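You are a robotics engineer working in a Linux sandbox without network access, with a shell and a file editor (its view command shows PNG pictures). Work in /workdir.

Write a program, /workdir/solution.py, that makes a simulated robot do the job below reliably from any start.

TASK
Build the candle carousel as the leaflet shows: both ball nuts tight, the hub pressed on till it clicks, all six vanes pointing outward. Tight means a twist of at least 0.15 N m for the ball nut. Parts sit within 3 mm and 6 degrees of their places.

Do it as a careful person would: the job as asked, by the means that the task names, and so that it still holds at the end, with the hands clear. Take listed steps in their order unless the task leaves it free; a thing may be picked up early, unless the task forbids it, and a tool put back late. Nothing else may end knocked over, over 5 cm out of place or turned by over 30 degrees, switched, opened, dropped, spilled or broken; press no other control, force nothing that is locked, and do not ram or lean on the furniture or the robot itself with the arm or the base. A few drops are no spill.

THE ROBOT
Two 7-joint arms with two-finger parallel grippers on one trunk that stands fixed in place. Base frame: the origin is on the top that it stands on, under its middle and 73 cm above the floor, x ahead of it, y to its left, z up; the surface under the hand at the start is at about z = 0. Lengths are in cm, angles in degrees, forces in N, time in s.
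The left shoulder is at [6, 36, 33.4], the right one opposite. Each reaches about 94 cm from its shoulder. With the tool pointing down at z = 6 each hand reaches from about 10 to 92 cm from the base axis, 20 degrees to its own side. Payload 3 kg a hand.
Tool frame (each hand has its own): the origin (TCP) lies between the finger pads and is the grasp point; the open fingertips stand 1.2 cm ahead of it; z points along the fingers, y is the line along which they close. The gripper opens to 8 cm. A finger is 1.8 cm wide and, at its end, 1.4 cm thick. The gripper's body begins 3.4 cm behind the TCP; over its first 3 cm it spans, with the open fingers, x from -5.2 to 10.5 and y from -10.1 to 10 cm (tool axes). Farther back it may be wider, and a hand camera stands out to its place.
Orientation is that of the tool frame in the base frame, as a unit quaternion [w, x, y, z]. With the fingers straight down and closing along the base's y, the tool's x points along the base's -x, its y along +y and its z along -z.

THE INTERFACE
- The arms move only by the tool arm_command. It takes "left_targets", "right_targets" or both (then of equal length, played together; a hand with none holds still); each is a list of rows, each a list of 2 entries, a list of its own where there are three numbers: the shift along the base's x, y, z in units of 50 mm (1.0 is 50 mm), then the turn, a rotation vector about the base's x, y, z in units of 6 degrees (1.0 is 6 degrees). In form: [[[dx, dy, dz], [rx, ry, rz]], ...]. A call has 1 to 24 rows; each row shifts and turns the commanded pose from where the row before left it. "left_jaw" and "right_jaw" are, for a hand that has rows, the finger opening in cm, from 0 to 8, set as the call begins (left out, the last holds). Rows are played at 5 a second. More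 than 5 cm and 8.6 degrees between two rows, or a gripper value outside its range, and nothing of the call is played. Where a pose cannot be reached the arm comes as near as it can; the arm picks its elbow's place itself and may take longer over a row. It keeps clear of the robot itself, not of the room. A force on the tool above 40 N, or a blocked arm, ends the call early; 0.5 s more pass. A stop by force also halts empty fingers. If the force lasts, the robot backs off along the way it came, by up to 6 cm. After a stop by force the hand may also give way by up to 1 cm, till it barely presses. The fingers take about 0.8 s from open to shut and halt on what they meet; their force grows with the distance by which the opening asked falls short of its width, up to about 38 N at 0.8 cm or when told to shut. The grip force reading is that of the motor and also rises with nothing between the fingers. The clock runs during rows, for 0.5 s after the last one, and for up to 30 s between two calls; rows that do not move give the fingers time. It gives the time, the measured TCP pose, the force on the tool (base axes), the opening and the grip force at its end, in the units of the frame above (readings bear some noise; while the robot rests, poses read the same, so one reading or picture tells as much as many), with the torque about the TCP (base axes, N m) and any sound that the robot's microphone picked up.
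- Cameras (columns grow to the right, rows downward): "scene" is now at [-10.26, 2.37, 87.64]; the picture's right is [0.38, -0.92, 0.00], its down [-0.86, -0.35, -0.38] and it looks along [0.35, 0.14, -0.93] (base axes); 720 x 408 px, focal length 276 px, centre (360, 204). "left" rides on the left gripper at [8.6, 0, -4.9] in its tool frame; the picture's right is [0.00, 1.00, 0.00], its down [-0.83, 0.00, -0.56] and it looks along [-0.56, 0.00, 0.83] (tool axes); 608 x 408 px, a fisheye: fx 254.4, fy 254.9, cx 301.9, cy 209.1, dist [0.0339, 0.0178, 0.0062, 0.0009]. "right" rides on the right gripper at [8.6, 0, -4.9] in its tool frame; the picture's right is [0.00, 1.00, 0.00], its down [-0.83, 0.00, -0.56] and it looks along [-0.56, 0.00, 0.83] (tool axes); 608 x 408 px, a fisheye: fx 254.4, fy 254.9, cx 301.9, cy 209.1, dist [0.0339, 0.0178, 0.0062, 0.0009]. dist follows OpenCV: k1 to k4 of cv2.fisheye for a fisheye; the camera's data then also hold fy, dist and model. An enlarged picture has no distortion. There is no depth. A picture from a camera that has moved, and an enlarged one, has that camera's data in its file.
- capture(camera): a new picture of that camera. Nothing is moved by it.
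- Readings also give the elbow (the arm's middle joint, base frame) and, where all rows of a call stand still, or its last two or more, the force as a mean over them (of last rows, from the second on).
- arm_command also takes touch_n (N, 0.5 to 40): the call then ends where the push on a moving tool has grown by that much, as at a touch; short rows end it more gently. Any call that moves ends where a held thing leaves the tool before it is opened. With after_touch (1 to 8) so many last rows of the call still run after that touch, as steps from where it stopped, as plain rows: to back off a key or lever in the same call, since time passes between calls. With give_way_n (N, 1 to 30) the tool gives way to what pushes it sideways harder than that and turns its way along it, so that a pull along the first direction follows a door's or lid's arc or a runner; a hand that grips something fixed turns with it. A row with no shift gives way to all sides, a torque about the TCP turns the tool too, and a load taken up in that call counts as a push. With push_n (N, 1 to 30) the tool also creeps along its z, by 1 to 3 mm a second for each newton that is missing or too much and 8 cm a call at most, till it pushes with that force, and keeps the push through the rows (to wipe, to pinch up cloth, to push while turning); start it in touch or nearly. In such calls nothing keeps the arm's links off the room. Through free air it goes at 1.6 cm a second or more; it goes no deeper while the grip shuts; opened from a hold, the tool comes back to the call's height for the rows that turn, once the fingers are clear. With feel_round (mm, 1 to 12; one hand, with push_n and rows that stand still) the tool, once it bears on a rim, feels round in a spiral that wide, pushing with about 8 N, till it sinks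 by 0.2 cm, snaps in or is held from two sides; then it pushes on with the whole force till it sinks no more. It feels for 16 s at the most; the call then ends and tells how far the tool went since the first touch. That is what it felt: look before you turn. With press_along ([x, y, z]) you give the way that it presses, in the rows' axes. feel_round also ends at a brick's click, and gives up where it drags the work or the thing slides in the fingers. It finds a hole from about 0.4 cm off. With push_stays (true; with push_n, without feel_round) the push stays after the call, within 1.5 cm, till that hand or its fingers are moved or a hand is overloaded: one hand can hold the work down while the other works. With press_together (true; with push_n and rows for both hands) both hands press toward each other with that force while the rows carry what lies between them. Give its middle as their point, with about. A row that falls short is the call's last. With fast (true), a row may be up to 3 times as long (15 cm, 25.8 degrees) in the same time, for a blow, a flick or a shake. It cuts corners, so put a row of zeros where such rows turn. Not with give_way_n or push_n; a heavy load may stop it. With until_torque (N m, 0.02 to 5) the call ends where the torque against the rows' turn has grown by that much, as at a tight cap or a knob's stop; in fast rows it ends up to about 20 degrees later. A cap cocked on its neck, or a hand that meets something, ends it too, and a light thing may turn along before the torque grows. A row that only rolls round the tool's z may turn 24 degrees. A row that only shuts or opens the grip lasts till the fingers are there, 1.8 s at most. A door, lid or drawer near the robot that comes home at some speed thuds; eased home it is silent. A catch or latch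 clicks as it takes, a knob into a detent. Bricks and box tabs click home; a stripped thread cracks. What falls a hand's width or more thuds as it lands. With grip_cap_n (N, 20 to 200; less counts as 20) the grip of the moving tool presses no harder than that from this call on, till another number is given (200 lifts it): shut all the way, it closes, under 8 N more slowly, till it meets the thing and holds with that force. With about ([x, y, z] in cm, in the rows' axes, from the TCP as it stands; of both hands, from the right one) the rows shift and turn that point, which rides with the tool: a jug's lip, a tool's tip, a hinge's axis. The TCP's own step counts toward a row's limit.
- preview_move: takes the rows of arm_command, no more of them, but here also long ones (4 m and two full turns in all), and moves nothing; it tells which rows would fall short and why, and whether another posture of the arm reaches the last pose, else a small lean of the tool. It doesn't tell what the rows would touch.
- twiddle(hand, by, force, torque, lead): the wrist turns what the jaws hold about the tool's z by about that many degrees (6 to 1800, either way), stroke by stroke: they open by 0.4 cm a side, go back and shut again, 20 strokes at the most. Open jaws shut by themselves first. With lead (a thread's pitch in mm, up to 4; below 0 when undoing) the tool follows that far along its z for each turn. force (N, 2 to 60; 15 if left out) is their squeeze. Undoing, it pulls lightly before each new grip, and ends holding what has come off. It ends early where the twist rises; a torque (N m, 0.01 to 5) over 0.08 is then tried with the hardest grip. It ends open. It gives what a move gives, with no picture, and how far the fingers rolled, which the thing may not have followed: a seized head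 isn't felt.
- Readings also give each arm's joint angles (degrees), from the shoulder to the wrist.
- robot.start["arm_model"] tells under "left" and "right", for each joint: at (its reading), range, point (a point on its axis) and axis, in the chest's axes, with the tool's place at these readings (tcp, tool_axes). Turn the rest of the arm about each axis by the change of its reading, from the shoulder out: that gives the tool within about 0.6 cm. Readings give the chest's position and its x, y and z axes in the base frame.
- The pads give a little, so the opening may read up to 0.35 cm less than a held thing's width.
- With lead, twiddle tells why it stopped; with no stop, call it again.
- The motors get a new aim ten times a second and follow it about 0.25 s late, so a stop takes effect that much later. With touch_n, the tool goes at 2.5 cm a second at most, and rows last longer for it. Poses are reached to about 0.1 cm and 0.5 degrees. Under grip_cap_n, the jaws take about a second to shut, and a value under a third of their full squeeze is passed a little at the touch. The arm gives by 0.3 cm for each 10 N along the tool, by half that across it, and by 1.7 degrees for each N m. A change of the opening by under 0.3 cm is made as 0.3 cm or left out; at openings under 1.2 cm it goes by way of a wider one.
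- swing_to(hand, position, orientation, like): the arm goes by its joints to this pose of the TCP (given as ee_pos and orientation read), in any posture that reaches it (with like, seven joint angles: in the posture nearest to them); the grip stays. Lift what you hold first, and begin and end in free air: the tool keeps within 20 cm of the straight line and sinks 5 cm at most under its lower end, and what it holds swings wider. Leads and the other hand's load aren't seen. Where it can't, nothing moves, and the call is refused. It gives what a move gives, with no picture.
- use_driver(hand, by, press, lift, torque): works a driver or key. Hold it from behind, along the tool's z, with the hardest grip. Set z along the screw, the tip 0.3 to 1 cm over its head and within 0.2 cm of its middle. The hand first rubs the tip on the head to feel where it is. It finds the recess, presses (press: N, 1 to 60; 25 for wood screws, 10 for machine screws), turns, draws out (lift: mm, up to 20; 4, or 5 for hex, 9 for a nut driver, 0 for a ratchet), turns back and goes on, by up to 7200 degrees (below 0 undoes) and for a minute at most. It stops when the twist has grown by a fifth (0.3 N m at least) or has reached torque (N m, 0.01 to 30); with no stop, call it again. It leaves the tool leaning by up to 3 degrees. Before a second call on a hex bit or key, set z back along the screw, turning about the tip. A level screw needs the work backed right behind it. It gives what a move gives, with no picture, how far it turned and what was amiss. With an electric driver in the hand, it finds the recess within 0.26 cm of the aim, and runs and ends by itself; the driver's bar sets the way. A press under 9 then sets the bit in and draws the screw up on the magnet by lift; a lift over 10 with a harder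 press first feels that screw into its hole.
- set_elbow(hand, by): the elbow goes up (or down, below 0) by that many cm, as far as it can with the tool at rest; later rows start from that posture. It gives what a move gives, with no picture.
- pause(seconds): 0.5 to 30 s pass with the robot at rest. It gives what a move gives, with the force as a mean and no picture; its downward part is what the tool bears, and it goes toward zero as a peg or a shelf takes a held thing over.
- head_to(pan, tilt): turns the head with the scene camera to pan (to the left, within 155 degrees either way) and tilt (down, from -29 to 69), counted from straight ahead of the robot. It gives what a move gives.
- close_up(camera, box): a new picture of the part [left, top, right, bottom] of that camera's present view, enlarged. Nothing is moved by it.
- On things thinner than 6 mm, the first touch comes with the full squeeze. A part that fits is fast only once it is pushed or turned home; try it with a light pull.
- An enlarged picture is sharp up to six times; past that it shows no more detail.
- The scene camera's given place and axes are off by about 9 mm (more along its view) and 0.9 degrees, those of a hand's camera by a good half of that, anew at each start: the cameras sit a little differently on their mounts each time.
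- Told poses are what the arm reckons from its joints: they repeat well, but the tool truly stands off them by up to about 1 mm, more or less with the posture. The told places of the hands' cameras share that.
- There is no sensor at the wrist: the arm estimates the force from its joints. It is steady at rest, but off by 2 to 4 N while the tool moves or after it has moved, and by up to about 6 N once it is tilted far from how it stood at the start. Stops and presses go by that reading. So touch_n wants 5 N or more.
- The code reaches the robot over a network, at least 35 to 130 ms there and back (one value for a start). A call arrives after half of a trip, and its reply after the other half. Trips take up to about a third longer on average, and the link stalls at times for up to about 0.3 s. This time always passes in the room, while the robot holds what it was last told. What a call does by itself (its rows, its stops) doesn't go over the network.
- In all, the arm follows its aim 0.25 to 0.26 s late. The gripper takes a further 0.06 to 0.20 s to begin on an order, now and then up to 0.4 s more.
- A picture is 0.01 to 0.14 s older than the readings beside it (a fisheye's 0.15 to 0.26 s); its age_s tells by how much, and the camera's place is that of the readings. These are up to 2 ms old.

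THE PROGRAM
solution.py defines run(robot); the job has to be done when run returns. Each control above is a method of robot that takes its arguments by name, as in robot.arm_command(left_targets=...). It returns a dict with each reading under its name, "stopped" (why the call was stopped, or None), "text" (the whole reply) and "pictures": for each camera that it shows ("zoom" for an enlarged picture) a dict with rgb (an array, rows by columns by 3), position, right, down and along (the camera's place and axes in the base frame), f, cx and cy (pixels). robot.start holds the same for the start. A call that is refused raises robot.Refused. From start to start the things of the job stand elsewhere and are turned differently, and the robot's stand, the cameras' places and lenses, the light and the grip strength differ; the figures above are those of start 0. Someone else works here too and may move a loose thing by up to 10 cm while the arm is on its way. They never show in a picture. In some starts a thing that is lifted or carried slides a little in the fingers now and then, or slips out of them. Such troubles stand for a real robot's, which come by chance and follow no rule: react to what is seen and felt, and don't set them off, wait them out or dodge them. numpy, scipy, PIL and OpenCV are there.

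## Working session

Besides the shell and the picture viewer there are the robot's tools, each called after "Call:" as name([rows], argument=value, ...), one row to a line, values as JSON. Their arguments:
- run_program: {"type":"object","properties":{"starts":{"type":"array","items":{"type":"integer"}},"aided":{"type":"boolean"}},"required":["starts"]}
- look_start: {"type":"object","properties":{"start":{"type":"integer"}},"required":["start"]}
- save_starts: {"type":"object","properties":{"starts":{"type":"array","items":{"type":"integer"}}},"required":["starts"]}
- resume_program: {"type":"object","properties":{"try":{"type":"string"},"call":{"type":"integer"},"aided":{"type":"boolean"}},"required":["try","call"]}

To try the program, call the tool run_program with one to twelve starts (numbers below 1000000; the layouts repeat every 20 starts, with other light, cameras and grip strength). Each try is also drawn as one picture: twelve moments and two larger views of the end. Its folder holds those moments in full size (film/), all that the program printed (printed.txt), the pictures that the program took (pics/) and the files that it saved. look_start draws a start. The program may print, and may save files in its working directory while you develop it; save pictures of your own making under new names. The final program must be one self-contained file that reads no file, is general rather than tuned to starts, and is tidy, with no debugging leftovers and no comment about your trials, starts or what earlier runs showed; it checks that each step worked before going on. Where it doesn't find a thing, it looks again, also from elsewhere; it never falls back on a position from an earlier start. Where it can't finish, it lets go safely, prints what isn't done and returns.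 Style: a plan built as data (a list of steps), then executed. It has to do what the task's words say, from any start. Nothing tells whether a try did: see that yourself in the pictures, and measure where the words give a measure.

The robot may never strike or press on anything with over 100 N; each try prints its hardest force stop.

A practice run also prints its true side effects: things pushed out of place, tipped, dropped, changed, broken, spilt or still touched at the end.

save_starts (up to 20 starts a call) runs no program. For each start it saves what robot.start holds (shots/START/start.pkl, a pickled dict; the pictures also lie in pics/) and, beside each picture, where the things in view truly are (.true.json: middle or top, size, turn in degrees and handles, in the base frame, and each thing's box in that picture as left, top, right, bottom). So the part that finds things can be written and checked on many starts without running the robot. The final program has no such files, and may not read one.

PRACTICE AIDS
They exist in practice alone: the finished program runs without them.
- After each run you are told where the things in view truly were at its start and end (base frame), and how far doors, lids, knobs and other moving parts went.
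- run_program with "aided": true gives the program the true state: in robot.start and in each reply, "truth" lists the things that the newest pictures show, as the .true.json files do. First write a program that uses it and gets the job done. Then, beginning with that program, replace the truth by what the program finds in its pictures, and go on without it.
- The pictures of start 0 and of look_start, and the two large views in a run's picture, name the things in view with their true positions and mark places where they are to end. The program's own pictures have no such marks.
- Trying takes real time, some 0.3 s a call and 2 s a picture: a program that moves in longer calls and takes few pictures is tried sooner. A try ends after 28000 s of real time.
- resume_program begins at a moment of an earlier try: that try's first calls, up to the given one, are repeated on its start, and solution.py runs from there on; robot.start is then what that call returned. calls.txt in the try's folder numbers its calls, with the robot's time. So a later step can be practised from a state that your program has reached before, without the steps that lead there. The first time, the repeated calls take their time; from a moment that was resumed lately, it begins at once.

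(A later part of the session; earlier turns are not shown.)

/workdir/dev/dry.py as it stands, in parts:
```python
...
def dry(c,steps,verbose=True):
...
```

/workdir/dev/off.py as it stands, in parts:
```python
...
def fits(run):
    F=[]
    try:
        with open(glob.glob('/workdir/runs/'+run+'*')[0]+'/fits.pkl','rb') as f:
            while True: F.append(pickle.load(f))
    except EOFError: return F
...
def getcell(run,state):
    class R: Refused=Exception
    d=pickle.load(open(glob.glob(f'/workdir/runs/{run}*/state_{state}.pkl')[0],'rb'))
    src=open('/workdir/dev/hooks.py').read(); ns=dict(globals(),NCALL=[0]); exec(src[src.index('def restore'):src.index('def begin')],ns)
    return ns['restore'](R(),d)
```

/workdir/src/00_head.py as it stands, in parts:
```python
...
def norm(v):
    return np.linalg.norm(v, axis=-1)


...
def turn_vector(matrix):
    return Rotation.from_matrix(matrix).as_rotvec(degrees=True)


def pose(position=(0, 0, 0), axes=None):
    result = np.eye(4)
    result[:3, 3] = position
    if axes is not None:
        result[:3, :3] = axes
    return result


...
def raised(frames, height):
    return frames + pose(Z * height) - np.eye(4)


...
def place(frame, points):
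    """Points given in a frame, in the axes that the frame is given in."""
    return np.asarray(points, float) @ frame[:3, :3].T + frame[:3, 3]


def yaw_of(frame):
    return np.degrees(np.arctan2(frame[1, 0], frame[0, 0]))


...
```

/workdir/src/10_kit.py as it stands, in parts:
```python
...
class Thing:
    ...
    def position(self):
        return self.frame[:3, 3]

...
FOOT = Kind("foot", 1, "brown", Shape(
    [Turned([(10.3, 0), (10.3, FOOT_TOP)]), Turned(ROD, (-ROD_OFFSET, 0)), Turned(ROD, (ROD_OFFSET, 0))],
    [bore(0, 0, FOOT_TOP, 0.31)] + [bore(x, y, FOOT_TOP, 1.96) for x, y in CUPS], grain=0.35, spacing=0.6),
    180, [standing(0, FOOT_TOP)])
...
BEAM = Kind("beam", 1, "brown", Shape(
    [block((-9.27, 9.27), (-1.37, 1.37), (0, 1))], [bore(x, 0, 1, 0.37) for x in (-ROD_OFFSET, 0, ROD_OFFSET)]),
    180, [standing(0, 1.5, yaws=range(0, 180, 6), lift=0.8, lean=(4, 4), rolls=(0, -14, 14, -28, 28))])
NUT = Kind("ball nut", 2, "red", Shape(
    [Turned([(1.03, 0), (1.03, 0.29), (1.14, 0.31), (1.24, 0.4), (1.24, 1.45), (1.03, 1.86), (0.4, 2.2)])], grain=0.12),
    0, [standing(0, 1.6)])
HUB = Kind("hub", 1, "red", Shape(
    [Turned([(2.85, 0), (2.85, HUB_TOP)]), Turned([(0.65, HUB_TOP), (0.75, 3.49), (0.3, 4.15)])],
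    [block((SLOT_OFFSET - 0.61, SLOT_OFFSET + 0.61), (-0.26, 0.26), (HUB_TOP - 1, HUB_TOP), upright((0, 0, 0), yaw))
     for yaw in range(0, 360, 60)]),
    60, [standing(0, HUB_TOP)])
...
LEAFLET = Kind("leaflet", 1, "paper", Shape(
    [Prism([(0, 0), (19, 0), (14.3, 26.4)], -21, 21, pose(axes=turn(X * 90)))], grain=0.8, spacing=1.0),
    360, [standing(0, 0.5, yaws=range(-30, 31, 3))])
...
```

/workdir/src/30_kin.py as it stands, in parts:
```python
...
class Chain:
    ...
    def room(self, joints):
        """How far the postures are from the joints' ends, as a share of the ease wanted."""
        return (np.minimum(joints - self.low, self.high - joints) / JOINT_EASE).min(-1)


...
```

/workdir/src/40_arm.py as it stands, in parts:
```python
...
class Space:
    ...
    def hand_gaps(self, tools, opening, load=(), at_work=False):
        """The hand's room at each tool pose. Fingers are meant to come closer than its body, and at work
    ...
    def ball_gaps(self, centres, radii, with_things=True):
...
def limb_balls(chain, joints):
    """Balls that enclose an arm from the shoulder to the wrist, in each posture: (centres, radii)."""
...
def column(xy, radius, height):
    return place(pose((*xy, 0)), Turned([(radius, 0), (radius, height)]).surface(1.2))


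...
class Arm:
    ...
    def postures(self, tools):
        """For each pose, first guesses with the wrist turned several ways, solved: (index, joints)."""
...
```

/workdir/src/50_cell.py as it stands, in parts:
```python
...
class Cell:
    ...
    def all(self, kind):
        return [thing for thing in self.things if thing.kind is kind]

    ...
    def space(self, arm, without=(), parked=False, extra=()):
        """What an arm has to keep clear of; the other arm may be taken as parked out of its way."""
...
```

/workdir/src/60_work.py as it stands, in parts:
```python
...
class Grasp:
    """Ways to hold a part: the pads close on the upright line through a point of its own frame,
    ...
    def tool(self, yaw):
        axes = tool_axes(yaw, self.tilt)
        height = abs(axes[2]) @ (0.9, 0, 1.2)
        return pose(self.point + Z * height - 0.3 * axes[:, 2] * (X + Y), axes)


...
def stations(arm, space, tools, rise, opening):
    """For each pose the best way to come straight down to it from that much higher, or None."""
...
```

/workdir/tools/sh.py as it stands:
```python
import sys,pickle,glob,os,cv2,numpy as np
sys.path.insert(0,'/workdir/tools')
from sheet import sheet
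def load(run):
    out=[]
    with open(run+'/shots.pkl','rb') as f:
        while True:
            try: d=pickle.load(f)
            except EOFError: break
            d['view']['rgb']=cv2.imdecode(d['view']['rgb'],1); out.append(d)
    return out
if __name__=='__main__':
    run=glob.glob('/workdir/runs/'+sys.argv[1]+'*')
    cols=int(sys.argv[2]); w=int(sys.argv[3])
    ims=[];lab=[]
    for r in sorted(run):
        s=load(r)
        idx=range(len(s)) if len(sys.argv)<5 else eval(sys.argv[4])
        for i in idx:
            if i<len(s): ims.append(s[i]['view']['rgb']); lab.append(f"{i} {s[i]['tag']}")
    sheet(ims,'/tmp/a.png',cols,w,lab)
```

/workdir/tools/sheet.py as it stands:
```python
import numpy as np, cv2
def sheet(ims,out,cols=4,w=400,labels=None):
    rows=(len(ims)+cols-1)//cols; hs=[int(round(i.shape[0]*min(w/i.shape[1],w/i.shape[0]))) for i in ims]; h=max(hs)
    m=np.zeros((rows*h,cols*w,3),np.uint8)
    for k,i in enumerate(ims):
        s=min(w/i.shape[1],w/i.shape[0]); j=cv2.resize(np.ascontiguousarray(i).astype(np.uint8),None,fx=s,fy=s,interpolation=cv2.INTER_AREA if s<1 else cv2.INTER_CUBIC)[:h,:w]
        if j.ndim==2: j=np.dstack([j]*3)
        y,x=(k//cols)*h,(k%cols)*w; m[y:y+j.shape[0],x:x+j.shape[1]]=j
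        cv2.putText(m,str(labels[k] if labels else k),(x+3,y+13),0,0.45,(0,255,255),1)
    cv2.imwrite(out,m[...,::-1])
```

```bash
cd /workdir; cat > /tmp/b1.py <<'E'
exec(open('/workdir/dev/dry.py').read())
for n,st in ((27,'r1'),(32,'r1'),(27,'r2'),(32,'r2')):
    try: c=getcell(f'046_start{n}',st)
    except Exception as e: continue
    print(n,st,[(t.kind.name[:4],t.position.round(1).tolist(),round(yaw_of(t.frame))) for t in c.things if t.kind in (FOOT,BEAM,NUT,HUB,LEAFLET)], c.left.tool[:3,3],c.right.tool[:3,3],c.left.joints,c.right.joints)
E
python3 /tmp/b1.py; grep -h TROUBLE runs/046_start27/log.txt runs/046_start32/log.txt; grep -h 'WAY ball' runs/046_start*/log.txt | cut -c1-200
```

```text
27 r1 [('foot', [29.6, 14.1, -0.1], 87), ('leaf', [51.6, 22.1, 0.1], 1), ('hub', [46.7, -15.5, -0.1], -13), ('beam', [29.6, 14.0, 12.4], -93), ('ball', [29.3, 6.2, 14.0], -123), ('ball', [18.3, -15.1, -0.0], 0)] [38.97 39.   54.  ] [29.3   6.24 16.2 ] [ -4.6 -38.5  -0.4 123.7  -0.1  94.9  -5.2] [ 58.9   5.4   2.2 140.5  -0.3  34.3 -25.9]
32 r1 [('foot', [33.0, 16.8, -0.1], -79), ('leaf', [51.2, 15.7, 0.2], -1), ('hub', [50.5, -18.0, -0.1], -5), ('beam', [33.0, 16.8, 12.4], -79), ('ball', [34.5, 9.1, 14.0], -4), ('ball', [24.2, -10.7, -0.1], 0)] [39.01 38.95 54.  ] [34.5   9.08 16.17] [ -4.9 -38.6  -0.1 123.8  -0.1  94.7  -5.1] [ 56.3  12.4   1.4 130.4  -0.5  37.4 -43.4]
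27 r2 [('foot', [29.6, 14.0, -0.1], 87), ('leaf', [51.6, 22.1, 0.1], 1), ('hub', [46.7, -15.5, -0.1], -13), ('beam', [29.6, 14.0, 12.4], -93), ('ball', [29.3, 6.4, 16.1], -78), ('ball', [16.0, -48.5, -0.1], 0)] [38.97 39.   54.  ] [29.27  6.32 17.53] [ -4.6 -38.5  -0.4 123.7  -0.1  94.9  -5.2] [ 67.7   3.5  -6.4 140.7   0.3  35.4 -26.6]
32 r2 [('foot', [33.0, 16.7, -0.2], -78), ('leaf', [51.2, 15.7, 0.2], -1), ('hub', [50.5, -18.0, -0.1], -5), ('beam', [33.0, 16.7, 12.3], -78), ('ball', [34.6, 9.2, 16.2], 41), ('ball', [13.5, -50.6, 0.1], 0)] [39.   38.97 53.99] [34.64  9.13 17.11] [ -4.9 -38.6  -0.1 123.8  -0.1  94.7  -5.1] [ 56.8  11.3   0.9 130.2  -0.8  38.6  91.6]
TROUBLE the other hand can't get hold of the beam
TROUBLE the hand met something
TROUBLE the hand met something
TROUBLE the hand met something
TROUBLE the hand met something
TROUBLE the hand met something
TROUBLE the other hand can't get hold of the beam
TROUBLE the hand met something
    say('TROUBLE',f); NREC[0]+=1; save_state(s.cell,'r%d'%NREC[0]); return _recover(s,f)
WAY ball nut [27.   -9.71 -0.03] right tilt 0.0 yaws 60 87 cost 0.6 0.08 0.0 [ 51.   9.  -0. 166.  -0.   5.  -9.] [ 57.   6.  -0. 136.  -0.  38. -30.] cpu 0.66
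WAY ball nut [ 20.83 -20.87  -0.04] left tilt 0.0 yaws 15 116 cost 1.53 0.0 0.79 [ 75.  33.  -0. 118.  -0.  29.  90.] [-26. -46.  63. 166.  53.  53. 106.] cpu 1.07
WAY ball nut [ 42.2  -34.11  -0.02] right tilt 0.0 yaws 90 92 cost 0.19 0.0 0.0 [  3.  11.   0. 161.  -0.   8. -87.] [ 57.  -7.   1. 152.  -0.  35. -34.] cpu 1.47
WAY ball nut [ 25.92 -24.97  -0.06] left tilt 0.0 yaws 30 107 cost 1.82 0.0 1.1 [ 72.  40.  -0. 105.   0.  35. 102.] [-11. -55.  67. 167.  60.  61. 109.] cpu 0.94
WAY ball nut [39.87 18.09  0.01] left tilt 0.0 yaws -15 107 cost 1.85 0.43 1.1 [ 28.  13.   0. 158.   0.   9.  13.] [-11. -55.  67. 167.  60.  61. 109.] cpu 0.64
WAY ball nut [42.77 17.92  0.04] left tilt 0.0 yaws 15 107 cost 1.56 0.23 1.1 [ 26.  15.   0. 153.   0.  12.  41.] [-11. -55.  67. 167.  60.  61. 109.] cpu 0.52
WAY ball nut [ 24.4  -15.74  -0.04] right tilt 0.0 yaws -150 88 cost 1.71 0.91 0.0 [  8.  24.  53. 155. 116. -22.  90.] [ 61.   3.   0. 140.   0.  37. -27.] cpu 1.62
WAY ball nut [ 18.29 -15.13  -0.02] right tilt 0.0 yaws 165 87 cost 1.75 1.25 0.0 [  74.   16.  -24.  154. -150.  -13.   36.] [ 61.   3.   0. 140.  -0.  37. -26.] cpu 2.15
WAY ball nut [19.35 -3.04 -0.06] right tilt 0.0 yaws 30 42 cost 0.11 0.0 0.01 [ 68.  11.  -0. 162.  -0.   7.  38.] [ 61.   3.   0. 140.   0.  37.  19.] cpu 0.78
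WAY ball nut [28.05 -6.13 -0.09] right tilt 0.0 yaws -135 -108 cost 0.1 0.0 0.01 [  54.   12.    0.  160.    0.    8. -171.] [  61.    3.    0.  140.   -0.   37. -191.] cpu 1.06
WAY ball nut [34.1  -8.84 -0.13] right tilt 0.0 yaws 120 132 cost 0.1 0.0 0.01 [ 44.  14.   0. 156.   0.  10. -76.] [ 62.   3.  -1. 140.  -0.  37. -71.] cpu 0.55
WAY ball nut [31.05 -8.9  -0.1 ] right tilt 0.0 yaws -135 -138 cost 0.11 0.0 0.01 [  47.   12.    0.  160.   -0.    8. -178.] [  61.    3.    0.  140.    0.   37. -161.] cpu 0.57
WAY ball nut [ 33.39 -19.47  -0.03] right tilt 0.0 yaws 30 94 cost 1.15 0.6 0.0 [ 31.   8.  -0. 168.  -0.   4.   1.] [ 58.  11.   0. 128.   0.  41. -36.] cpu 0.77
WAY ball nut [21.97 -3.09 -0.02] right tilt 0.0 yaws 75 94 cost 0.11 0.0 0.0 [ 64.  11.  -0. 161.  -0.   8. -11.] [ 58.  11.   0. 128.   0.  41. -36.] cpu 0.69
WAY ball nut [ 24.88 -16.15   0.01] left tilt 0.0 yaws 0 123 cost 2.33 0.0 1.6 [ 70.  29.  -0. 125.   0.  26.  70.] [-29. -49.  61. 169.  54.  55. 105.] cpu 1.16
WAY ball nut [ 21.47 -23.35   0.04] left tilt 0.0 yaws 180 -107 cost 0.18 0.0 0.0 [  75.   36.    0.  112.    0.   32. -105.] [ 37. -16.   0. 162.  -0.  34. -70.] cpu 1.19
WAY ball nut [ 26.56 -22.74   0.02] right tilt 0.0 yaws 135 73 cost 2.16 1.25 0.0 [  48.   16.  -24.  154. -150.  -13.   40.] [ 55.  -5.  -0. 150.   0.  35. -18.] cpu 0.7
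WAY ball nut [ 31.06 -14.02  -0.02] left tilt 0.0 yaws -30 47 cost 0.86 0.0 0.56 [ 63.  30.  -0. 124.   0.  26.  33.] [-28. -38.  59. 165.  46.  47.  36.] cpu 0.86
WAY ball nut [ 34.07 -24.03   0.01] right tilt 0.0 yaws -105 -133 cost 1.72 1.08 0.01 [ -14.    9.   25.  168.  -43.    5. -201.] [  55.   11.    0.  129.    0.   40. -172.] cpu 0.78
WAY ball nut [ 33.62 -13.5    0.01] right tilt 0.0 yaws 105 101 cost 0.52 0.0 0.01 [ 39.  11.  -0. 162.  -0.   7. -66.] [ 58.  10.  -0. 130.  -0.  40. -44.] cpu 0.99
WAY ball nut [ 24.25 -10.67  -0.05] right tilt 0.0 yaws -75 -34 cost 0.96 0.83 0.01 [ 79.   8. -16. 168.  31.   4. 107.] [ 58.  10.  -0. 130.  -0.  40.  92.] cpu 0.94
WAY ball nut [ 24.89 -17.38  -0.07] left tilt 0.0 yaws -165 -94 cost 0.15 0.0 0.0 [ 71.  31.  -0. 123.   0.  27. -94.] [ 34. -14.  -0. 160.  -0.  34. -60.] cpu 1.04
WAY ball nut [ 24.24 -32.95  -0.03] right tilt 0.0 yaws -15 87 cost 2.18 1.28 0.01 [   2.   10.   21.  165.  148.   -7. -110.] [ 50.   1.  -1. 143.  -0.  36. -37.] cpu 0.88
WAY ball nut [ 23.99 -32.84  -0.05] right tilt 0.0 yaws 150 87 cost 1.79 1.29 0.01 [  3.  10.  20. 165. 148.  -6.  86.] [ 50.   1.  -1. 143.  -0.  36. -37.] cpu 0.79
```

```bash
cd /workdir; cat > /tmp/b2.py <<'E'
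exec(open('/workdir/dev/dry.py').read())
for n,st in ((27,'r1'),(32,'r1')):
    c=getcell(f'046_start{n}',st); helper=c.left; beam=c.all(BEAM)[0]
    swept = place(pose(c.right.tool[:3, 3] + Z * 2.8), column((0, 0), 11, 14))
    sp=c.space(helper,[beam],extra=[swept])
    side=1 if (beam.frame[:3,0][1]>0) else -1
    for tilt in (0,10,15,20,25,35,45,55,65,75):
      for flip in (0,180):
        g=Grasp((side*8.2,0,-0.3),2.8,tilt if not flip else -tilt,(90+90*side+flip,)); T=beam.frame@g.tool(g.yaws[0])
        gaps=[sp.hand_gaps(raised(T[None],l),4.4,at_work=True)[0] for l in (0,4.5)]
        i,J=helper.postures(T[None])
        s=stations(helper,sp,[T],4.5,4.4)[0]
        print(n,tilt,flip,np.round(gaps,1),len(J),[(j.round().tolist(),round(float(sp.ball_gaps(*limb_balls(helper.chain,j))[0]),1),round(float(helper.chain.room(j)),1)) for j in J[:5:2]],s and round(s.cost,1))
E
python3 /tmp/b2.py | sed 's/\.0,/,/g; s/\.0\]/]/g; s/, /,/g' | cut -c1-190
```

```text
27 0 0 [-0.2 -0.2] 0 [] None
27 0 180 [-0.9 -0.1] 2 [([94,13,-72,148,-154,-30,-93],0.1,0.3)] None
27 10 0 [0.8 0.7] 0 [] None
27 10 180 [-0.1 -0.1] 1 [([-16,4,33,150,-162,-25,-92],3.3,0.1)] None
27 15 0 [1.2 1.3] 0 [] None
27 15 180 [-0.  -0.1] 1 [([-43,6,54,152,-155,-24,-104],4.9,0.6)] None
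27 20 0 [1.5 1.8] 0 [] None
27 20 180 [-0.3 -0.3] 1 [([-58,10,64,153,-152,-23,-113],6.5,0.8)] None
27 25 0 [1.5 2.3] 0 [] None
27 25 180 [-0.8 -0.8] 1 [([-64,16,67,154,-151,-23,-118],10.9,0.8)] None
27 35 0 [1.5 3. ] 0 [] None
27 35 180 [0.3 0.4] 1 [([-71,27,65,154,-153,-22,-126],4.4,0.8)] None
27 45 0 [1.5 3. ] 0 [] None
27 45 180 [1.5 2. ] 0 [] None
27 55 0 [1.5 3. ] 0 [] None
27 55 180 [1.5 3. ] 0 [] None
27 65 0 [1.5 3. ] 3 [([-35,-5,31,171,78,69,-167],16.3,0.3),([-3,-4,-1,171,77,67,-166],16.3,0.3)] None
27 65 180 [1.5 3. ] 4 [([-35,-5,31,171,78,69,13],16.3,0.3),([-26,-4,22,171,78,69,14],16.3,0.3)] None
27 75 0 [1.3 3. ] 3 [([-40,6,29,168,74,74,-172],13.1,0.6),([-6,5,-4,168,76,77,-173],13.1,0.6)] 2.6
27 75 180 [1.5 3. ] 4 [([-40,6,29,168,74,74,8],13.1,0.6),([-29,5,19,168,75,75,8],13.1,0.6)] 2.3
32 0 0 [-0.1 -0.1] 0 [] None
32 0 180 [-0.8 -0.1] 2 [([87,13,-71,148,-154,-30,-86],0.1,0.3)] None
32 10 0 [0.8 0.8] 0 [] None
32 10 180 [-0.4 -0.4] 1 [([-23,3,35,151,-161,-24,-85],3.4,0.2)] None
32 15 0 [1.2 1.3] 0 [] None
32 15 180 [-0.  -0.2] 1 [([-59,5,64,154,-153,-22,-100],5,0.8)] None
32 20 0 [1.5 1.8] 0 [] None
32 20 180 [-0.4 -0.3] 1 [([-74,10,74,155,-151,-21,-107],6.6,0.9)] None
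32 25 0 [1.5 2.3] 0 [] None
32 25 180 [-1. -1.] 1 [([-79,17,75,156,-151,-19,-111],8.8,0.8)] None
32 35 0 [1.5 3. ] 0 [] None
32 35 180 [0.4 0.4] 0 [] None
32 45 0 [1.5 3. ] 0 [] None
32 45 180 [1.5 2. ] 0 [] None
32 55 0 [1.5 3. ] 0 [] None
32 55 180 [1.5 3. ] 0 [] None
32 65 0 [1.5 3. ] 0 [] None
32 65 180 [1.5 3. ] 0 [] None
32 75 0 [1.4 3. ] 3 [([-50,4,33,171,82,74,-174],13,0.3),([-12,3,-5,171,83,76,-174],13,0.3)] None
32 75 180 [1.5 3. ] 4 [([-50,4,33,171,82,74,6],13,0.3),([-32,4,15,171,82,75,6],13,0.3)] None
```

```bash
cd /workdir; for n in 21 26; do grep -B14 -A2 'held thing left' runs/046_start$n/log.txt | grep -v -e found | sed 's/  */ /g; s/\[ /[/g; s/arm_c //' | cut -c1-170; echo; done; grep -c 'held thing left' runs/*/log.txt | grep -v ':0'; grep -h TROUBLE runs/046*/log.txt | grep -v say | sort | uniq -c | sort -rn
```

```text
 #271 swing r 0 t 519.4 [33.83 0.13 27.03] F [1.4 0.3 1.8] g 2.55 
 #274 r 4 t 522.1 [35.37 0.09 26.98] F [1. -0.1 1.2] g 2.55 
 fit pillar [57] m 0.75 [35.41 0.12 16.52] d [0.03 0.01 -0.01] [0.1 -0.1 0. ] lean 0.2
 fit pillar [57] m 0.76 [35.43 0.13 16.49] d [0.05 0.03 -0.04] [0. -0. -0.] lean 0.17
 fit foot [57] m 0.76 [34.14 7.97 -0.05] d [0.25 0.04 0.04] [-0. -0. -0.5] lean 0.12
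 #276 r 2 t 523.7 [33.95 0.11 26.57] F [1.3 -0.2 1.7] g 2.55 
 #277 r 4 t 525.1 [33.98 0.12 25.69] F [0.5 -0.2 2.2] g 2.55 
 fit pillar [58] m 0.7 [33.93 0.15 15.23] d [-0.03 0.01 -0. ] [0. 0.1 -0. ] lean 0.3
 fit pillar [58] m 0.71 [33.93 0.16 15.22] d [-0.03 0.02 -0.01] [0. 0.1 -0. ] lean 0.31
 fit foot [58, 57] m 0.72 [34.05 8. -0.05] d [-0.09 0.03 0. ] [-0. 0. 0.1] lean 0.11
 #279 r 3 t 527.1 [33.93 0.1 25.32] F [2. 0.1 1.9] g 2.55 
 #280 r 3 t 528.3 [33.93 0.11 25.3 ] F [2.4 0.1 1.7] g 2.55 
 #281 r 8 {'touch_n': 7} t 530.5 [33.95 0.09 24.61] F [3.5 0.2 3.3] g 2.55 
 #282 r 24 {'touch_n': 10} t 535.9 [34. 0.09 18.56] F [0. 0.7 3.5] g 2.55 
 #283 r 23 {'touch_n': 10} t 540.8 [34.04 0.08 13.72] F [1. 1.8 1.9] g 0.55 in row 21 (right hand): the held thing left the tool; the commanded pose 
 #284 r 15 {'touch_n': 10} t 542.5 [34.03 0.07 13.72] F [0.6 0.3 2.6] g 0.55 in row 5 (right hand): the force on the tool changed by as much as was a 
 #285 r 15 {'touch_n': 14} t 544.5 [34.02 0.07 13.72] F [0.5 0.2 2.8] g 0.55 in row 7 (right hand): the force on the tool changed by as much as was a 

STATE 4 call 198 real 500
WAY turntable [42.57 -2.94 0.35] right tilt 0.0 yaws -164 -180 cost 0.12 0.0 0.0 [42. 1. 0. 137. 0. 42. -154.] [62. 18. 0. 115. 0. 47. -118.] cpu 1.07
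 #199 r 2 {'right_jaw': 3.0} t 295.7 [29.37 22.73 6.87] F [-0.4 0.3 -1.2] g 3.03 
 #200 swing r 0 t 297.2 [29.38 22.76 20. ] F [-1.2 1.3 0.4] g 3.03 
 #201 swing r 0 t 300.3 [42.59 -2.92 21. ] F [-1.1 0.4 1.1] g 3.03 
 fit turntable [43] m 0.92 [42.49 -2.88 0.39] d [-0.08 0.06 0.04] [-0. 0.1 0.2] lean 0.11
 #205 r 1 t 302.7 [42.48 -2.94 20.96] F [-0.3 0.2 0.9] g 3.03 
 #206 r 11 {'touch_n': 8} t 305.7 [42.5 -2.88 16.96] F [-0.5 -0.1 0.7] g 3.03 
 fit turntable [44, 43] m 0.9 [42.49 -2.91 0.4 ] d [0. -0.03 0.01] [-0. 0. -0.3] lean 0.15
 #208 r 3 t 307.3 [42.54 -2.86 16.71] F [-0.2 0.7 1. ] g 3.03 
 #209 r 2 {'right_jaw': 0.0} t 308.8 [42.54 -2.87 16.71] F [-0.5 0.5 0.9] g 0.56 
 #210 r 6 t 310.6 [42.52 -2.91 20.94] F [-0.5 -0.6 -1.9] g 0.56 
 fit turntable [45] m 0.88 [42.46 -2.77 4.63] d [-0.04 0.11 -0. ] [-0. 0.1 0.3] lean 0.15
 fit turntable [45] m 0.87 [42.45 -2.77 4.63] d [-0.04 0.11 -0. ] [-0. 0.1 0.3] lean 0.18
 #212 swing r 0 t 313.2 [40.91 7.08 28.87] F [0.2 -0.1 0.1] g 0.0 (right hand): the held thing left the tool; the commanded pose is now th 
TROUBLE the right arm was stopped (right hand): the held thing left the tool; the commanded pose is now the measured one
STATE r2 call 212 real 539
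 #214 r 2 {'right_jaw': 3.0} t 316.3 [40.99 6.91 28.74] F [-0.8 0.1 0.7] g 3.0 

runs/028_start3/log.txt:1
runs/046_start21/log.txt:1
runs/046_start26/log.txt:2
     18 TROUBLE the hub is not where it was
     12 TROUBLE the turntable is not where it was
      8 TROUBLE the right arm refuses to swing there
      6 TROUBLE the hand met something
      5 TROUBLE the foot is not where it was
      4 TROUBLE the beam has slid in the fingers
      3 TROUBLE the ball nut has slid in the fingers
      2 TROUBLE the vane is not where it was
      2 TROUBLE the vane has slid in the fingers
      2 TROUBLE the tealight is not where it was
      2 TROUBLE the other hand can't get hold of the beam
      2 TROUBLE the fingers missed the turntable
      1 TROUBLE the vane stopped 1.1 cm short of its seat
      1 TROUBLE the vane stopped 0.4 cm short of its seat
      1 TROUBLE the right arm was stopped (right hand): the held thing left the tool; the commanded pose is now the measured one
      1 TROUBLE the rack slot is not where it was
      1 TROUBLE the pillar stopped 11.3 cm short of its seat
      1 TROUBLE the pillar stopped 10.5 cm short of its seat
      1 TROUBLE the pillar stopped 10.4 cm short of its seat
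      1 TROUBLE the pillar stopped 10.3 cm short of its seat
      1 TROUBLE the pillar stopped 1.4 cm short of its seat
      1 TROUBLE the beam stopped 1.0 cm short of its seat
      1 TROUBLE the beam stopped 0.8 cm short of its seat
      1 TROUBLE the beam has not stayed in its seat
```

```bash
cd /workdir; grep -B8 -A2 'held thing left' runs/028_start3/log.txt | sed 's/  */ /g; s/\[ /[/g; s/arm_c //' | cut -c1-170; for n in 28 29; do echo == $n;  grep -B10 'TROUBLE the vane has slid' runs/046_start$n/log.txt | sed 's/  */ /g; s/\[ /[/g; s/arm_c //' | cut -c1-150; done; ls runs/046_start26; cat runs/046_start26/printed.txt | tail -12 | cut -c1-250
```

```text
 #465 l 13 t 707.8 [32.39 13.39 15.63] F [1.2 -0.4 -0.5] g 3.23 
 #466 l 2 t 708.8 [32.38 13.49 15.7 ] F [1.1 -0.3 -0.6] g 3.23 
 #467 l 2 {'left_jaw': 0.0} t 710.0 [32.39 13.48 15.72] F [2.8 -1.6 -0.8] g 2.39 
 #468 l 16 {'until_torque': 0.2} t 713.6 [32.4 13.6 15.71] F [-1.3 -0.1 -0.4] g 2.37 in row 12 (left hand): the torque grew by the amount asked; the commande 
 #469 l 2 {'left_jaw': 3.2} t 714.9 [32.41 13.59 15.71] F [-0.1 -0.7 0. ] g 3.16 
 #470 l 2 {'left_jaw': 0.0} t 716.1 [32.41 13.6 15.71] F [0.8 -1. -0.1] g 2.37 
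 #471 l 3 {'until_torque': 0.2} t 717.7 [32.41 13.65 15.68] F [3. -0.7 -0.8] g 2.39 
 #472 l 1 t 718.5 [32.4 13.59 15.68] F [1.3 -2. -0.7] g 2.41 
 #473 l 11 t 719.9 [32.39 13.62 15.6 ] F [1. 2.7 0.9] g 0.0 in row 5 (left hand): the held thing left the tool; the commanded pose i 
 #474 l 2 {'left_jaw': 3.2} t 721.3 [32.4 13.63 15.59] F [0.5 0. -0.1] g 3.21 
 #475 l 8 t 724.0 [32.28 13.51 15.63] F [-3.2 -5. 0.3] g 3.21 
== 28
 #929 swing l 0 t 1428.2 [36.9 19.05 23.92] F [1.4 -1.4 -1. ] g 0.71 
 fit vane [151] m 0.82 [35.82 18.73 20.91] d [0.01 0.01 -0.01] [0.1 -0.1 0. ] lean 0.96
 fit vane [151] m 0.84 [35.9 18.74 20.83] d [0.09 0.02 -0.09] [0.1 -0.3 0. ] lean 1.16
 fit foot [151] m 0.69 [34.31 18.13 -0.06] d [0.03 -0.05 -0.06] [-0. -0. -1.3] lean 0.08
 fit ? [151] m 0.4 [34.25 18.13 0.52] d [0.02 -0.03 0.03] [-0.1 0. 1.6] lean 0.29
 fit hub [151] m 0.35 [34.17 18.63 17.61] d [-0.09 0.25 0. ] [-0. 0.1 -1.2] lean 1.25
 #932 l 3 t 1433.3 [37.09 19.06 22.4 ] F [5.2 1.9 27. ] g 0.72 
 #933 l 6 t 1434.4 [37.16 19.07 22.44] F [1.3 -1.5 4.1] g 0.73 in row 3 (left hand): the force on the tool passed its limit at 45 N (th 
 fit vane [152] m 0.29 [36.12 18.7 19.44] d [0. -0.02 0. ] [-0.1 0.1 0.5] lean 2.04
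 fit vane [152] m 0.83 [35.8 18.65 20.48] d [-0.32 -0.06 1.05] [-3.7 12.8 -0.3] lean 12.45
TROUBLE the vane has slid in the fingers
== 29
 #940 swing l 0 t 1431.6 [35.02 8.2 24.01] F [2.3 -1.5 -0.9] g 0.7 
 fit vane [157] m 0.73 [34.18 7.41 21.06] d [-0.01 0.01 0. ] [0. 0.1 -0.1] lean 0.78
 fit vane [157] m 0.74 [34.17 7.41 21.06] d [-0.01 0. 0.01] [0. 0.2 -0.1] lean 0.83
 fit foot [157] m 0.61 [32.87 6.36 0.04] d [0.03 0. -0.08] [-0. -0. -0.1] lean 0.03
 fit ? [157] m 0.45 [32.81 6.38 0.65] d [-0.06 0.03 -0. ] [-0.4 -0.2 1.8] lean 0.56
 fit hub [157] m 0.47 [33.16 6.09 17.65] d [0.19 -0.31 0.06] [0.2 -0.2 -5.6] lean 0.5
 #943 l 2 t 1436.5 [35.27 7.75 23.24] F [1.5 3.9 21.9] g 0.74 
 #944 l 6 t 1438.4 [35.11 7.61 21.54] F [5. 2.6 23.7] g 0.74 
 fit vane [158] m 0.17 [34.3 6.8 18.58] d [0.03 -0.07 -0. ] [0. 0. 0.8] lean 0.42
 fit vane [158] m 0.68 [33.94 6.54 19.44] d [-0.33 -0.32 0.85] [-8.2 8.4 0.1] lean 11.95
TROUBLE the vane has slid in the fingers
calls.txt
film
film.png
fits.pkl
log.txt
pics
printed.txt
shots.pkl
solution.py
state_0.pkl
state_1.pkl
state_2.pkl
state_3.pkl
state_4.pkl
state_f4.pkl
state_r1.pkl
state_r2.pkl
state_r3.pkl
state_r4.pkl
state_r5.pkl
state_r6.pkl
state_r7.pkl
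truth.pkl
the tealight is not where it was; trying again
the right arm was stopped (right hand): the held thing left the tool; the commanded pose is now the measured one; trying again
the turntable is not where it was; trying again
the fingers missed the turntable; trying again
the fingers missed the turntable; trying again
the turntable is not where it was; trying again
the turntable is not where it was; trying again
FAILED 4 the turntable did not get to its place
```

```bash
cd /workdir; cat > /tmp/g1.py <<'E'
exec(open('/workdir/dev/off.py').read())
from collections import defaultdict
S=defaultdict(list)
for n in (20,21,22,24,26,27,28,29,30,31,32,33):
    F=fits(f'046_start{n}')
    for a,b in zip(F,F[1:]):
        if abs(a['freedom']['spread'][2]-0.02)<1e-6 and abs(b['freedom']['spread'][4]-10)<1e-6:
            d=turn_vector(b['frame'][:3,:3]@a['start'][:3,:3].T); s=b['frame'][:3,3]-a['start'][:3,3]
            S[a['name']].append((n,a['ids'][0],a['match'],b['match'],norm(d),s[2]))
for k,v in S.items():
    v=np.array(v); print(k,len(v),'firm match pct5/50',np.percentile(v[:,2],[0,5,50]))
    for r in v:
        if r[3]-r[2]>0.045: print('   ',r.round(2))
E
python3 /tmp/g1.py
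```

```text
tealight 141 firm match pct5/50 [0.52 0.58 0.8 ]
    [20.   39.    0.81  0.93  1.84  0.12]
    [20.   40.    0.54  0.87  1.88 -0.27]
    [26.   39.    0.53  0.62  1.57  0.06]
    [31.   24.    0.77  0.83  0.83  0.03]
    [32.   30.    0.61  0.77  1.76 -0.04]
    [32.   32.    0.74  0.8   1.54  0.04]
turntable 34 firm match pct5/50 [0.74 0.78 0.84]
tree 54 firm match pct5/50 [0.54 0.56 0.65]
    [27.   55.    0.61  0.66  1.81  0.17]
    [28.   50.    0.67  0.74  1.27  0.05]
    [30.   50.    0.61  0.67  0.95  0.14]
    [30.   52.    0.59  0.66  0.11  0.06]
pillar 76 firm match pct5/50 [0.63 0.66 0.71]
    [29.   73.    0.71  0.8   0.75  0.2 ]
beam 57 firm match pct5/50 [0.1  0.65 0.81]
    [20.   85.    0.31  0.84  4.38 -0.4 ]
    [24.   88.    0.1   0.59 24.96  2.1 ]
ball nut 68 firm match pct5/50 [0.2  0.25 0.68]
    [22.   80.    0.63  0.68  2.86  0.06]
    [22.   90.    0.71  0.78 16.07 -0.06]
    [22.   95.    0.74  0.8  15.36 -0.1 ]
    [22.   99.    0.2   0.7   1.14 -0.42]
    [27.   89.    0.3   0.41  0.36  0.16]
    [27.   97.    0.23  0.62  0.73  0.29]
    [ 27.   105.     0.21   0.6    1.16   0.18]
    [ 27.   113.     0.24   0.61   1.37   0.2 ]
    [ 27.   121.     0.27   0.67   0.93   0.27]
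    [28.   81.    0.79  0.86 18.11 -0.08]
    [29.   88.    0.59  0.65  2.01 -0.  ]
    [29.   96.    0.75  0.81 18.17 -0.05]
    [31.   70.    0.57  0.62  0.94  0.03]
    [32.   81.    0.73  0.78 19.93 -0.08]
    [32.   87.    0.6   0.66  2.1   0.02]
    [33.   76.    0.57  0.66  2.4  -0.  ]
    [33.   78.    0.53  0.65  3.41  0.01]
hub 20 firm match pct5/50 [0.65 0.65 0.71]
vane 167 firm match pct5/50 [0.17 0.52 0.71]
    [ 20.   155.     0.52   0.76   3.29  -0.08]
    [ 22.   120.     0.6    0.71   1.19   0.07]
    [ 22.   122.     0.46   0.52   0.3   -0.03]
    [ 22.   153.     0.42   0.7    3.24  -0.15]
    [ 28.   133.     0.51   0.59   0.81   0.09]
    [ 28.   142.     0.6    0.78   5.4    0.26]
    [ 28.   152.     0.29   0.83  13.3    1.05]
    [ 28.   161.     0.82   0.88   0.76   0.  ]
    [ 29.   158.     0.17   0.68  11.76   0.85]
    [ 31.   148.     0.56   0.66   1.04   0.02]
    [ 33.   143.     0.56   0.61   0.75   0.13]
    [ 33.   147.     0.55   0.6    0.88   0.11]
```

```bash
cd /workdir; for n in 22 30; do echo == $n; awk '/WAY beam/{f=1} f{print} /STATE 10|STATE f9/{exit}' runs/046_start$n/log.txt | grep -v -e swing -e found -e '^  File' -e '^    ' | sed 's/  */ /g; s/\[ /[/g; s/arm_c //' | cut -c1-135 | awk '/fit turntable|fit \?/{g++} {if(g>=1)print}' | head -42; done
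```

```text
== 22
 fit ? [67] m 0.91 [28.06 7.22 0.54] d [-0.07 -0.02 -0.03] [0.4 0.4 0.2] lean 0.21
 fit turntable [67] m 0.92 [28.04 7.21 0.5 ] d [-0.01 -0. -0.04] [-0. 0. -0.1] lean 0.2
 #320 r 3 t 492.8 [27.91 12.27 21.57] F [0.3 -1.7 -0.7] g 2.71 
 #321 r 5 t 494.5 [27.95 12.28 20.51] F [-0.4 -1.3 -0.3] g 2.71 
 fit beam [68] m 0.89 [28.11 7.18 18.86] d [0. 0.01 0. ] [-0. 0. 0.] lean 0.29
 fit beam [68] m 0.89 [28.11 7.17 18.86] d [-0. 0. 0.] [-0. 0. -0.] lean 0.26
 fit turntable [68, 67] m 0.92 [28.08 7.21 0.55] d [0.03 -0. 0.06] [0. -0. 0.] lean 0.17
 #323 r 3 t 496.2 [27.98 12.28 20.36] F [-0.7 -1. -0.3] g 2.71 
 #324 r 8 {'touch_n': 7} t 498.4 [27.95 12.31 19.56] F [-0.5 -0.2 -0.5] g 2.71 
 #325 r 6 {'touch_n': 10} t 500.2 [27.95 12.35 17.88] F [0.2 -0.5 0.4] g 2.71 
 fit beam [69] m 0.86 [28.14 7.21 16.19] d [0.01 -0.04 -0.01] [0.2 0. 0.1] lean 0.28
 fit beam [69] m 0.86 [28.13 7.2 16.21] d [0.01 -0.05 0.01] [0.2 0. 0.1] lean 0.3
 #327 r 1 t 501.4 [27.84 12.44 17.89] F [0.6 -1.1 0.3] g 2.71 
 #328 r 5 t 503.0 [27.91 12.4 16.84] F [0.4 -0.6 1.1] g 2.71 
 fit beam [70] m 0.78 [28.04 7.26 15.2 ] d [-0.01 0.01 -0.01] [0.1 -0. -0.1] lean 0.22
 fit beam [70] m 0.68 [28.03 7.65 15.1 ] d [-0.03 0.41 -0.11] [-1.2 -0. -0. ] lean 1.56
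 #330 r 3 t 504.6 [28. 12.41 16.65] F [0.2 -1.3 0.5] g 2.71 
 #331 r 3 t 505.8 [27.87 12.39 16.65] F [0.5 -1. 0.8] g 2.71 
 #332 r 9 {'touch_n': 7} t 508.2 [27.89 12.41 15.8 ] F [0.5 -0.9 0.7] g 2.71 
 #333 r 5 {'touch_n': 10} t 510.2 [27.91 12.44 15.07] F [0.2 -1.5 1.9] g 2.71 in row 5 (right hand): the force on the tool changed by a
 #334 r 11 {'touch_n': 10} t 511.8 [27.92 12.44 15.07] F [0.2 -1.6 1.6] g 2.71 in row 5 (right hand): the force on the tool changed by 
 #335 r 11 {'touch_n': 14} t 513.9 [27.93 12.45 15.07] F [0.2 -1.5 1.3] g 2.71 in row 7 (right hand): the force on the tool changed by 
 #336 r 11 {'touch_n': 18} t 516.4 [27.94 12.46 15.07] F [-0.1 -1.3 1.5] g 2.71 in row 9 (right hand): the force on the tool changed by
TROUBLE the beam stopped 1.0 cm short of its seat
STATE r1 call 336 real 1017
 #339 r 4 t 519.5 [27.89 12.37 22.12] F [0.2 -0.7 -0.4] g 2.71 
 fit foot [72, 71] m 0.37 [28.09 7.18 0.04] d [0.02 -0.06 0.03] [0. 0. 0.6] lean 0.11
 fit vane [71] m 0.77 [29.79 29.88 0.5 ] d [0.04 -0.01 0. ] [0. 0. -0.] lean 0.36
 fit vane [71] m 0.86 [24.6 29.89 0.5 ] d [0.02 -0.02 0. ] [0. -0. -0.] lean 0.33
 fit vane [71, 72] m 0.44 [35.02 29.86 0.49] d [0.05 -0.01 0. ] [-0. 0. 0.] lean 0.33
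 #349 r 5 t 534.0 [25.4 12.38 22.15] F [0.6 -2.1 -0.9] g 2.71 
 fit beam [73] m 0.86 [25.53 7.26 20.53] d [-0.01 0.03 0.02] [-0.2 -0. -0. ] lean 0.5
 fit beam [73] m 0.85 [25.53 7.26 20.54] d [-0.01 0.03 0.02] [-0.3 -0. -0. ] lean 0.57
 fit foot [73] m 0.77 [28.05 7.21 0.01] d [-0.02 -0.03 -0. ] [0.1 -0. 0.1] lean 0.09
 fit ? [73] m 0.78 [28.12 7.2 0.56] d [0.06 0.02 0. ] [-0. -0.3 1.7] lean 0.27
 fit turntable [73] m 0.93 [28.12 7.2 0.56] d [0. -0. 0.01] [-0. -0. 0.] lean 0.27
 #351 r 3 t 536.1 [27.93 12.34 21.57] F [-0.8 -1.8 0.2] g 2.71 
 #352 r 4 t 537.5 [27.81 12.25 20.59] F [0.3 -1.2 0.1] g 2.71 
 fit beam [74] m 0.85 [27.95 7.15 18.94] d [-0. 0. 0.] [-0.1 0. -0. ] lean 0.18
 fit beam [74] m 0.86 [27.95 7.15 18.93] d [-0. 0.01 0. ] [-0.1 0. -0. ] lean 0.19
 fit turntable [74, 73] m 0.93 [28.13 7.2 0.55] d [0.01 0. -0.01] [0. -0. 0.] lean 0.3
 #354 r 3 t 539.2 [27.92 12.24 20.38] F [0.5 -1.2 0.3] g 2.71 
== 30
 fit ? [69] m 0.72 [30.79 6.05 0.51] d [0.03 -0.03 0.02] [-0.1 0.1 -1.3] lean 0.2
 fit turntable [69] m 0.87 [30.79 6.03 0.56] d [0. -0.02 0.05] [-0.1 -0. 0. ] lean 0.11
 #336 r 3 t 484.4 [29.96 10.93 20.96] F [1.3 1.1 -0.2] g 2.81 
 #337 r 5 t 486.0 [29.97 11.04 19.94] F [1.7 1.2 1.2] g 2.81 
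 fit beam [70] m 0.75 [30.82 6.07 18.99] d [-0.01 0.01 -0.01] [0.1 0.1 -0.1] lean 0.14
 fit beam [70] m 0.75 [30.82 6.08 18.99] d [-0.01 0.01 -0.01] [0.1 0.1 -0.1] lean 0.2
 fit turntable [70, 69] m 0.86 [30.81 6.03 0.57] d [0.02 0. 0.02] [-0.2 -0.1 0. ] lean 0.15
 #339 r 3 t 487.6 [29.87 11.02 19.69] F [2.9 1.3 1.4] g 2.81 
 #340 r 3 t 488.8 [29.95 11.04 19.67] F [1.9 1.8 1. ] g 2.81 
 #341 r 3 t 489.9 [29.95 11.03 19.67] F [1.9 1.8 0.8] g 2.81 
 #342 r 3 t 491.1 [29.95 11.05 19.67] F [2.5 1. 0.9] g 2.81 
 #343 r 3 t 492.2 [29.95 11.05 19.65] F [2.4 0.7 0.7] g 2.81 
 #344 r 8 {'touch_n': 7} t 494.4 [29.97 11.07 18.86] F [3.6 -0.3 1.3] g 2.81 
 #345 r 7 {'touch_n': 10} t 496.3 [29.95 10.85 17.05] F [1.7 0.9 0.8] g 2.81 
 fit beam [71] m 0.76 [30.77 5.85 16.09] d [0. -0.02 -0. ] [0. -0. 0.] lean 0.38
 fit beam [71] m 0.76 [30.77 5.85 16.09] d [0.01 -0.03 0. ] [0. -0. 0.] lean 0.4
 #347 r 1 t 497.4 [29.98 11.08 17.07] F [1.8 0.5 1.4] g 2.81 
 #348 r 5 t 498.9 [29.95 11.01 16.04] F [2. 0.8 1.6] g 2.81 
 fit beam [72] m 0.72 [30.8 6.01 15.08] d [-0. -0.01 -0. ] [0.1 -0. -0.1] lean 0.27
 fit beam [72] m 0.72 [30.81 6.01 15.08] d [-0. -0.01 -0. ] [0.1 -0.1 -0.1] lean 0.26
 #350 r 3 t 500.3 [29.93 10.96 15.82] F [2.1 0.9 1.7] g 2.81 
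 #351 r 3 t 501.5 [29.94 10.96 15.8 ] F [2. 1. 0.6] g 2.81 
 #352 r 9 {'touch_n': 7} t 503.8 [29.91 11.03 14.99] F [1.9 0.5 0.5] g 2.81 
 #353 r 5 {'touch_n': 10} t 505.4 [29.94 11.1 13.9 ] F [1.8 -0.2 0.9] g 2.81 
 #354 r 7 {'touch_n': 10} t 507.4 [29.94 11.01 13.33] F [1.1 1.3 3.1] g 2.81 
 #355 r 2 {'right_jaw': 3.5999999999999996} t 508.5 [29.92 11.01 13.22] F [1.5 1.3 0.5] g 3.59 
 #356 r 5 t 510.1 [29.92 11.03 16.78] F [2. 0.2 0.4] g 3.59 
 fit beam [73] m 0.35 [30.64 5.86 13.5 ] d [-0.14 -0.15 1.13] [-0.2 -2.3 3.1] lean 2.33
TROUBLE the beam has not stayed in its seat
STATE r2 call 357 real 991
 #359 r 2 {'right_jaw': 4.199999999999999} t 513.0 [29.92 11.03 16.77] F [2. 0.2 0.4] g 4.21 
 #361 r 3 t 514.4 [29.96 10.96 21.91] F [1.3 0.8 0.7] g 4.21 
 fit foot [74, 75] m 0.72 [30.84 6.02 -0.05] d [0.06 -0.03 0.06] [-0. -0. 0.] lean 0.15
 fit foot [74, 75] m 0.74 [30.83 6.02 -0. ] d [-0.01 -0. 0.04] [-0. -0. 0.1] lean 0.14
 fit foot [74, 75, 77] m 0.74 [30.85 6.01 -0.02] d [0.01 -0.01 -0.02] [-0. -0. -0.] lean 0.15
 fit foot [78, 74, 75] m 0.77 [30.84 6. 0. ] d [-0. -0.01 0.03] [-0. -0. -0.] lean 0.16
 fit foot [78, 74, 75] m 0.78 [30.84 6. 0.02] d [-0. 0. 0.02] [-0. -0. 0.] lean 0.16
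WAY none 0.0
Traceback (most recent call last):
<run_path>.Failed: no hand can take a beam to its place

FAILED 9 no hand can take a beam to its place
```

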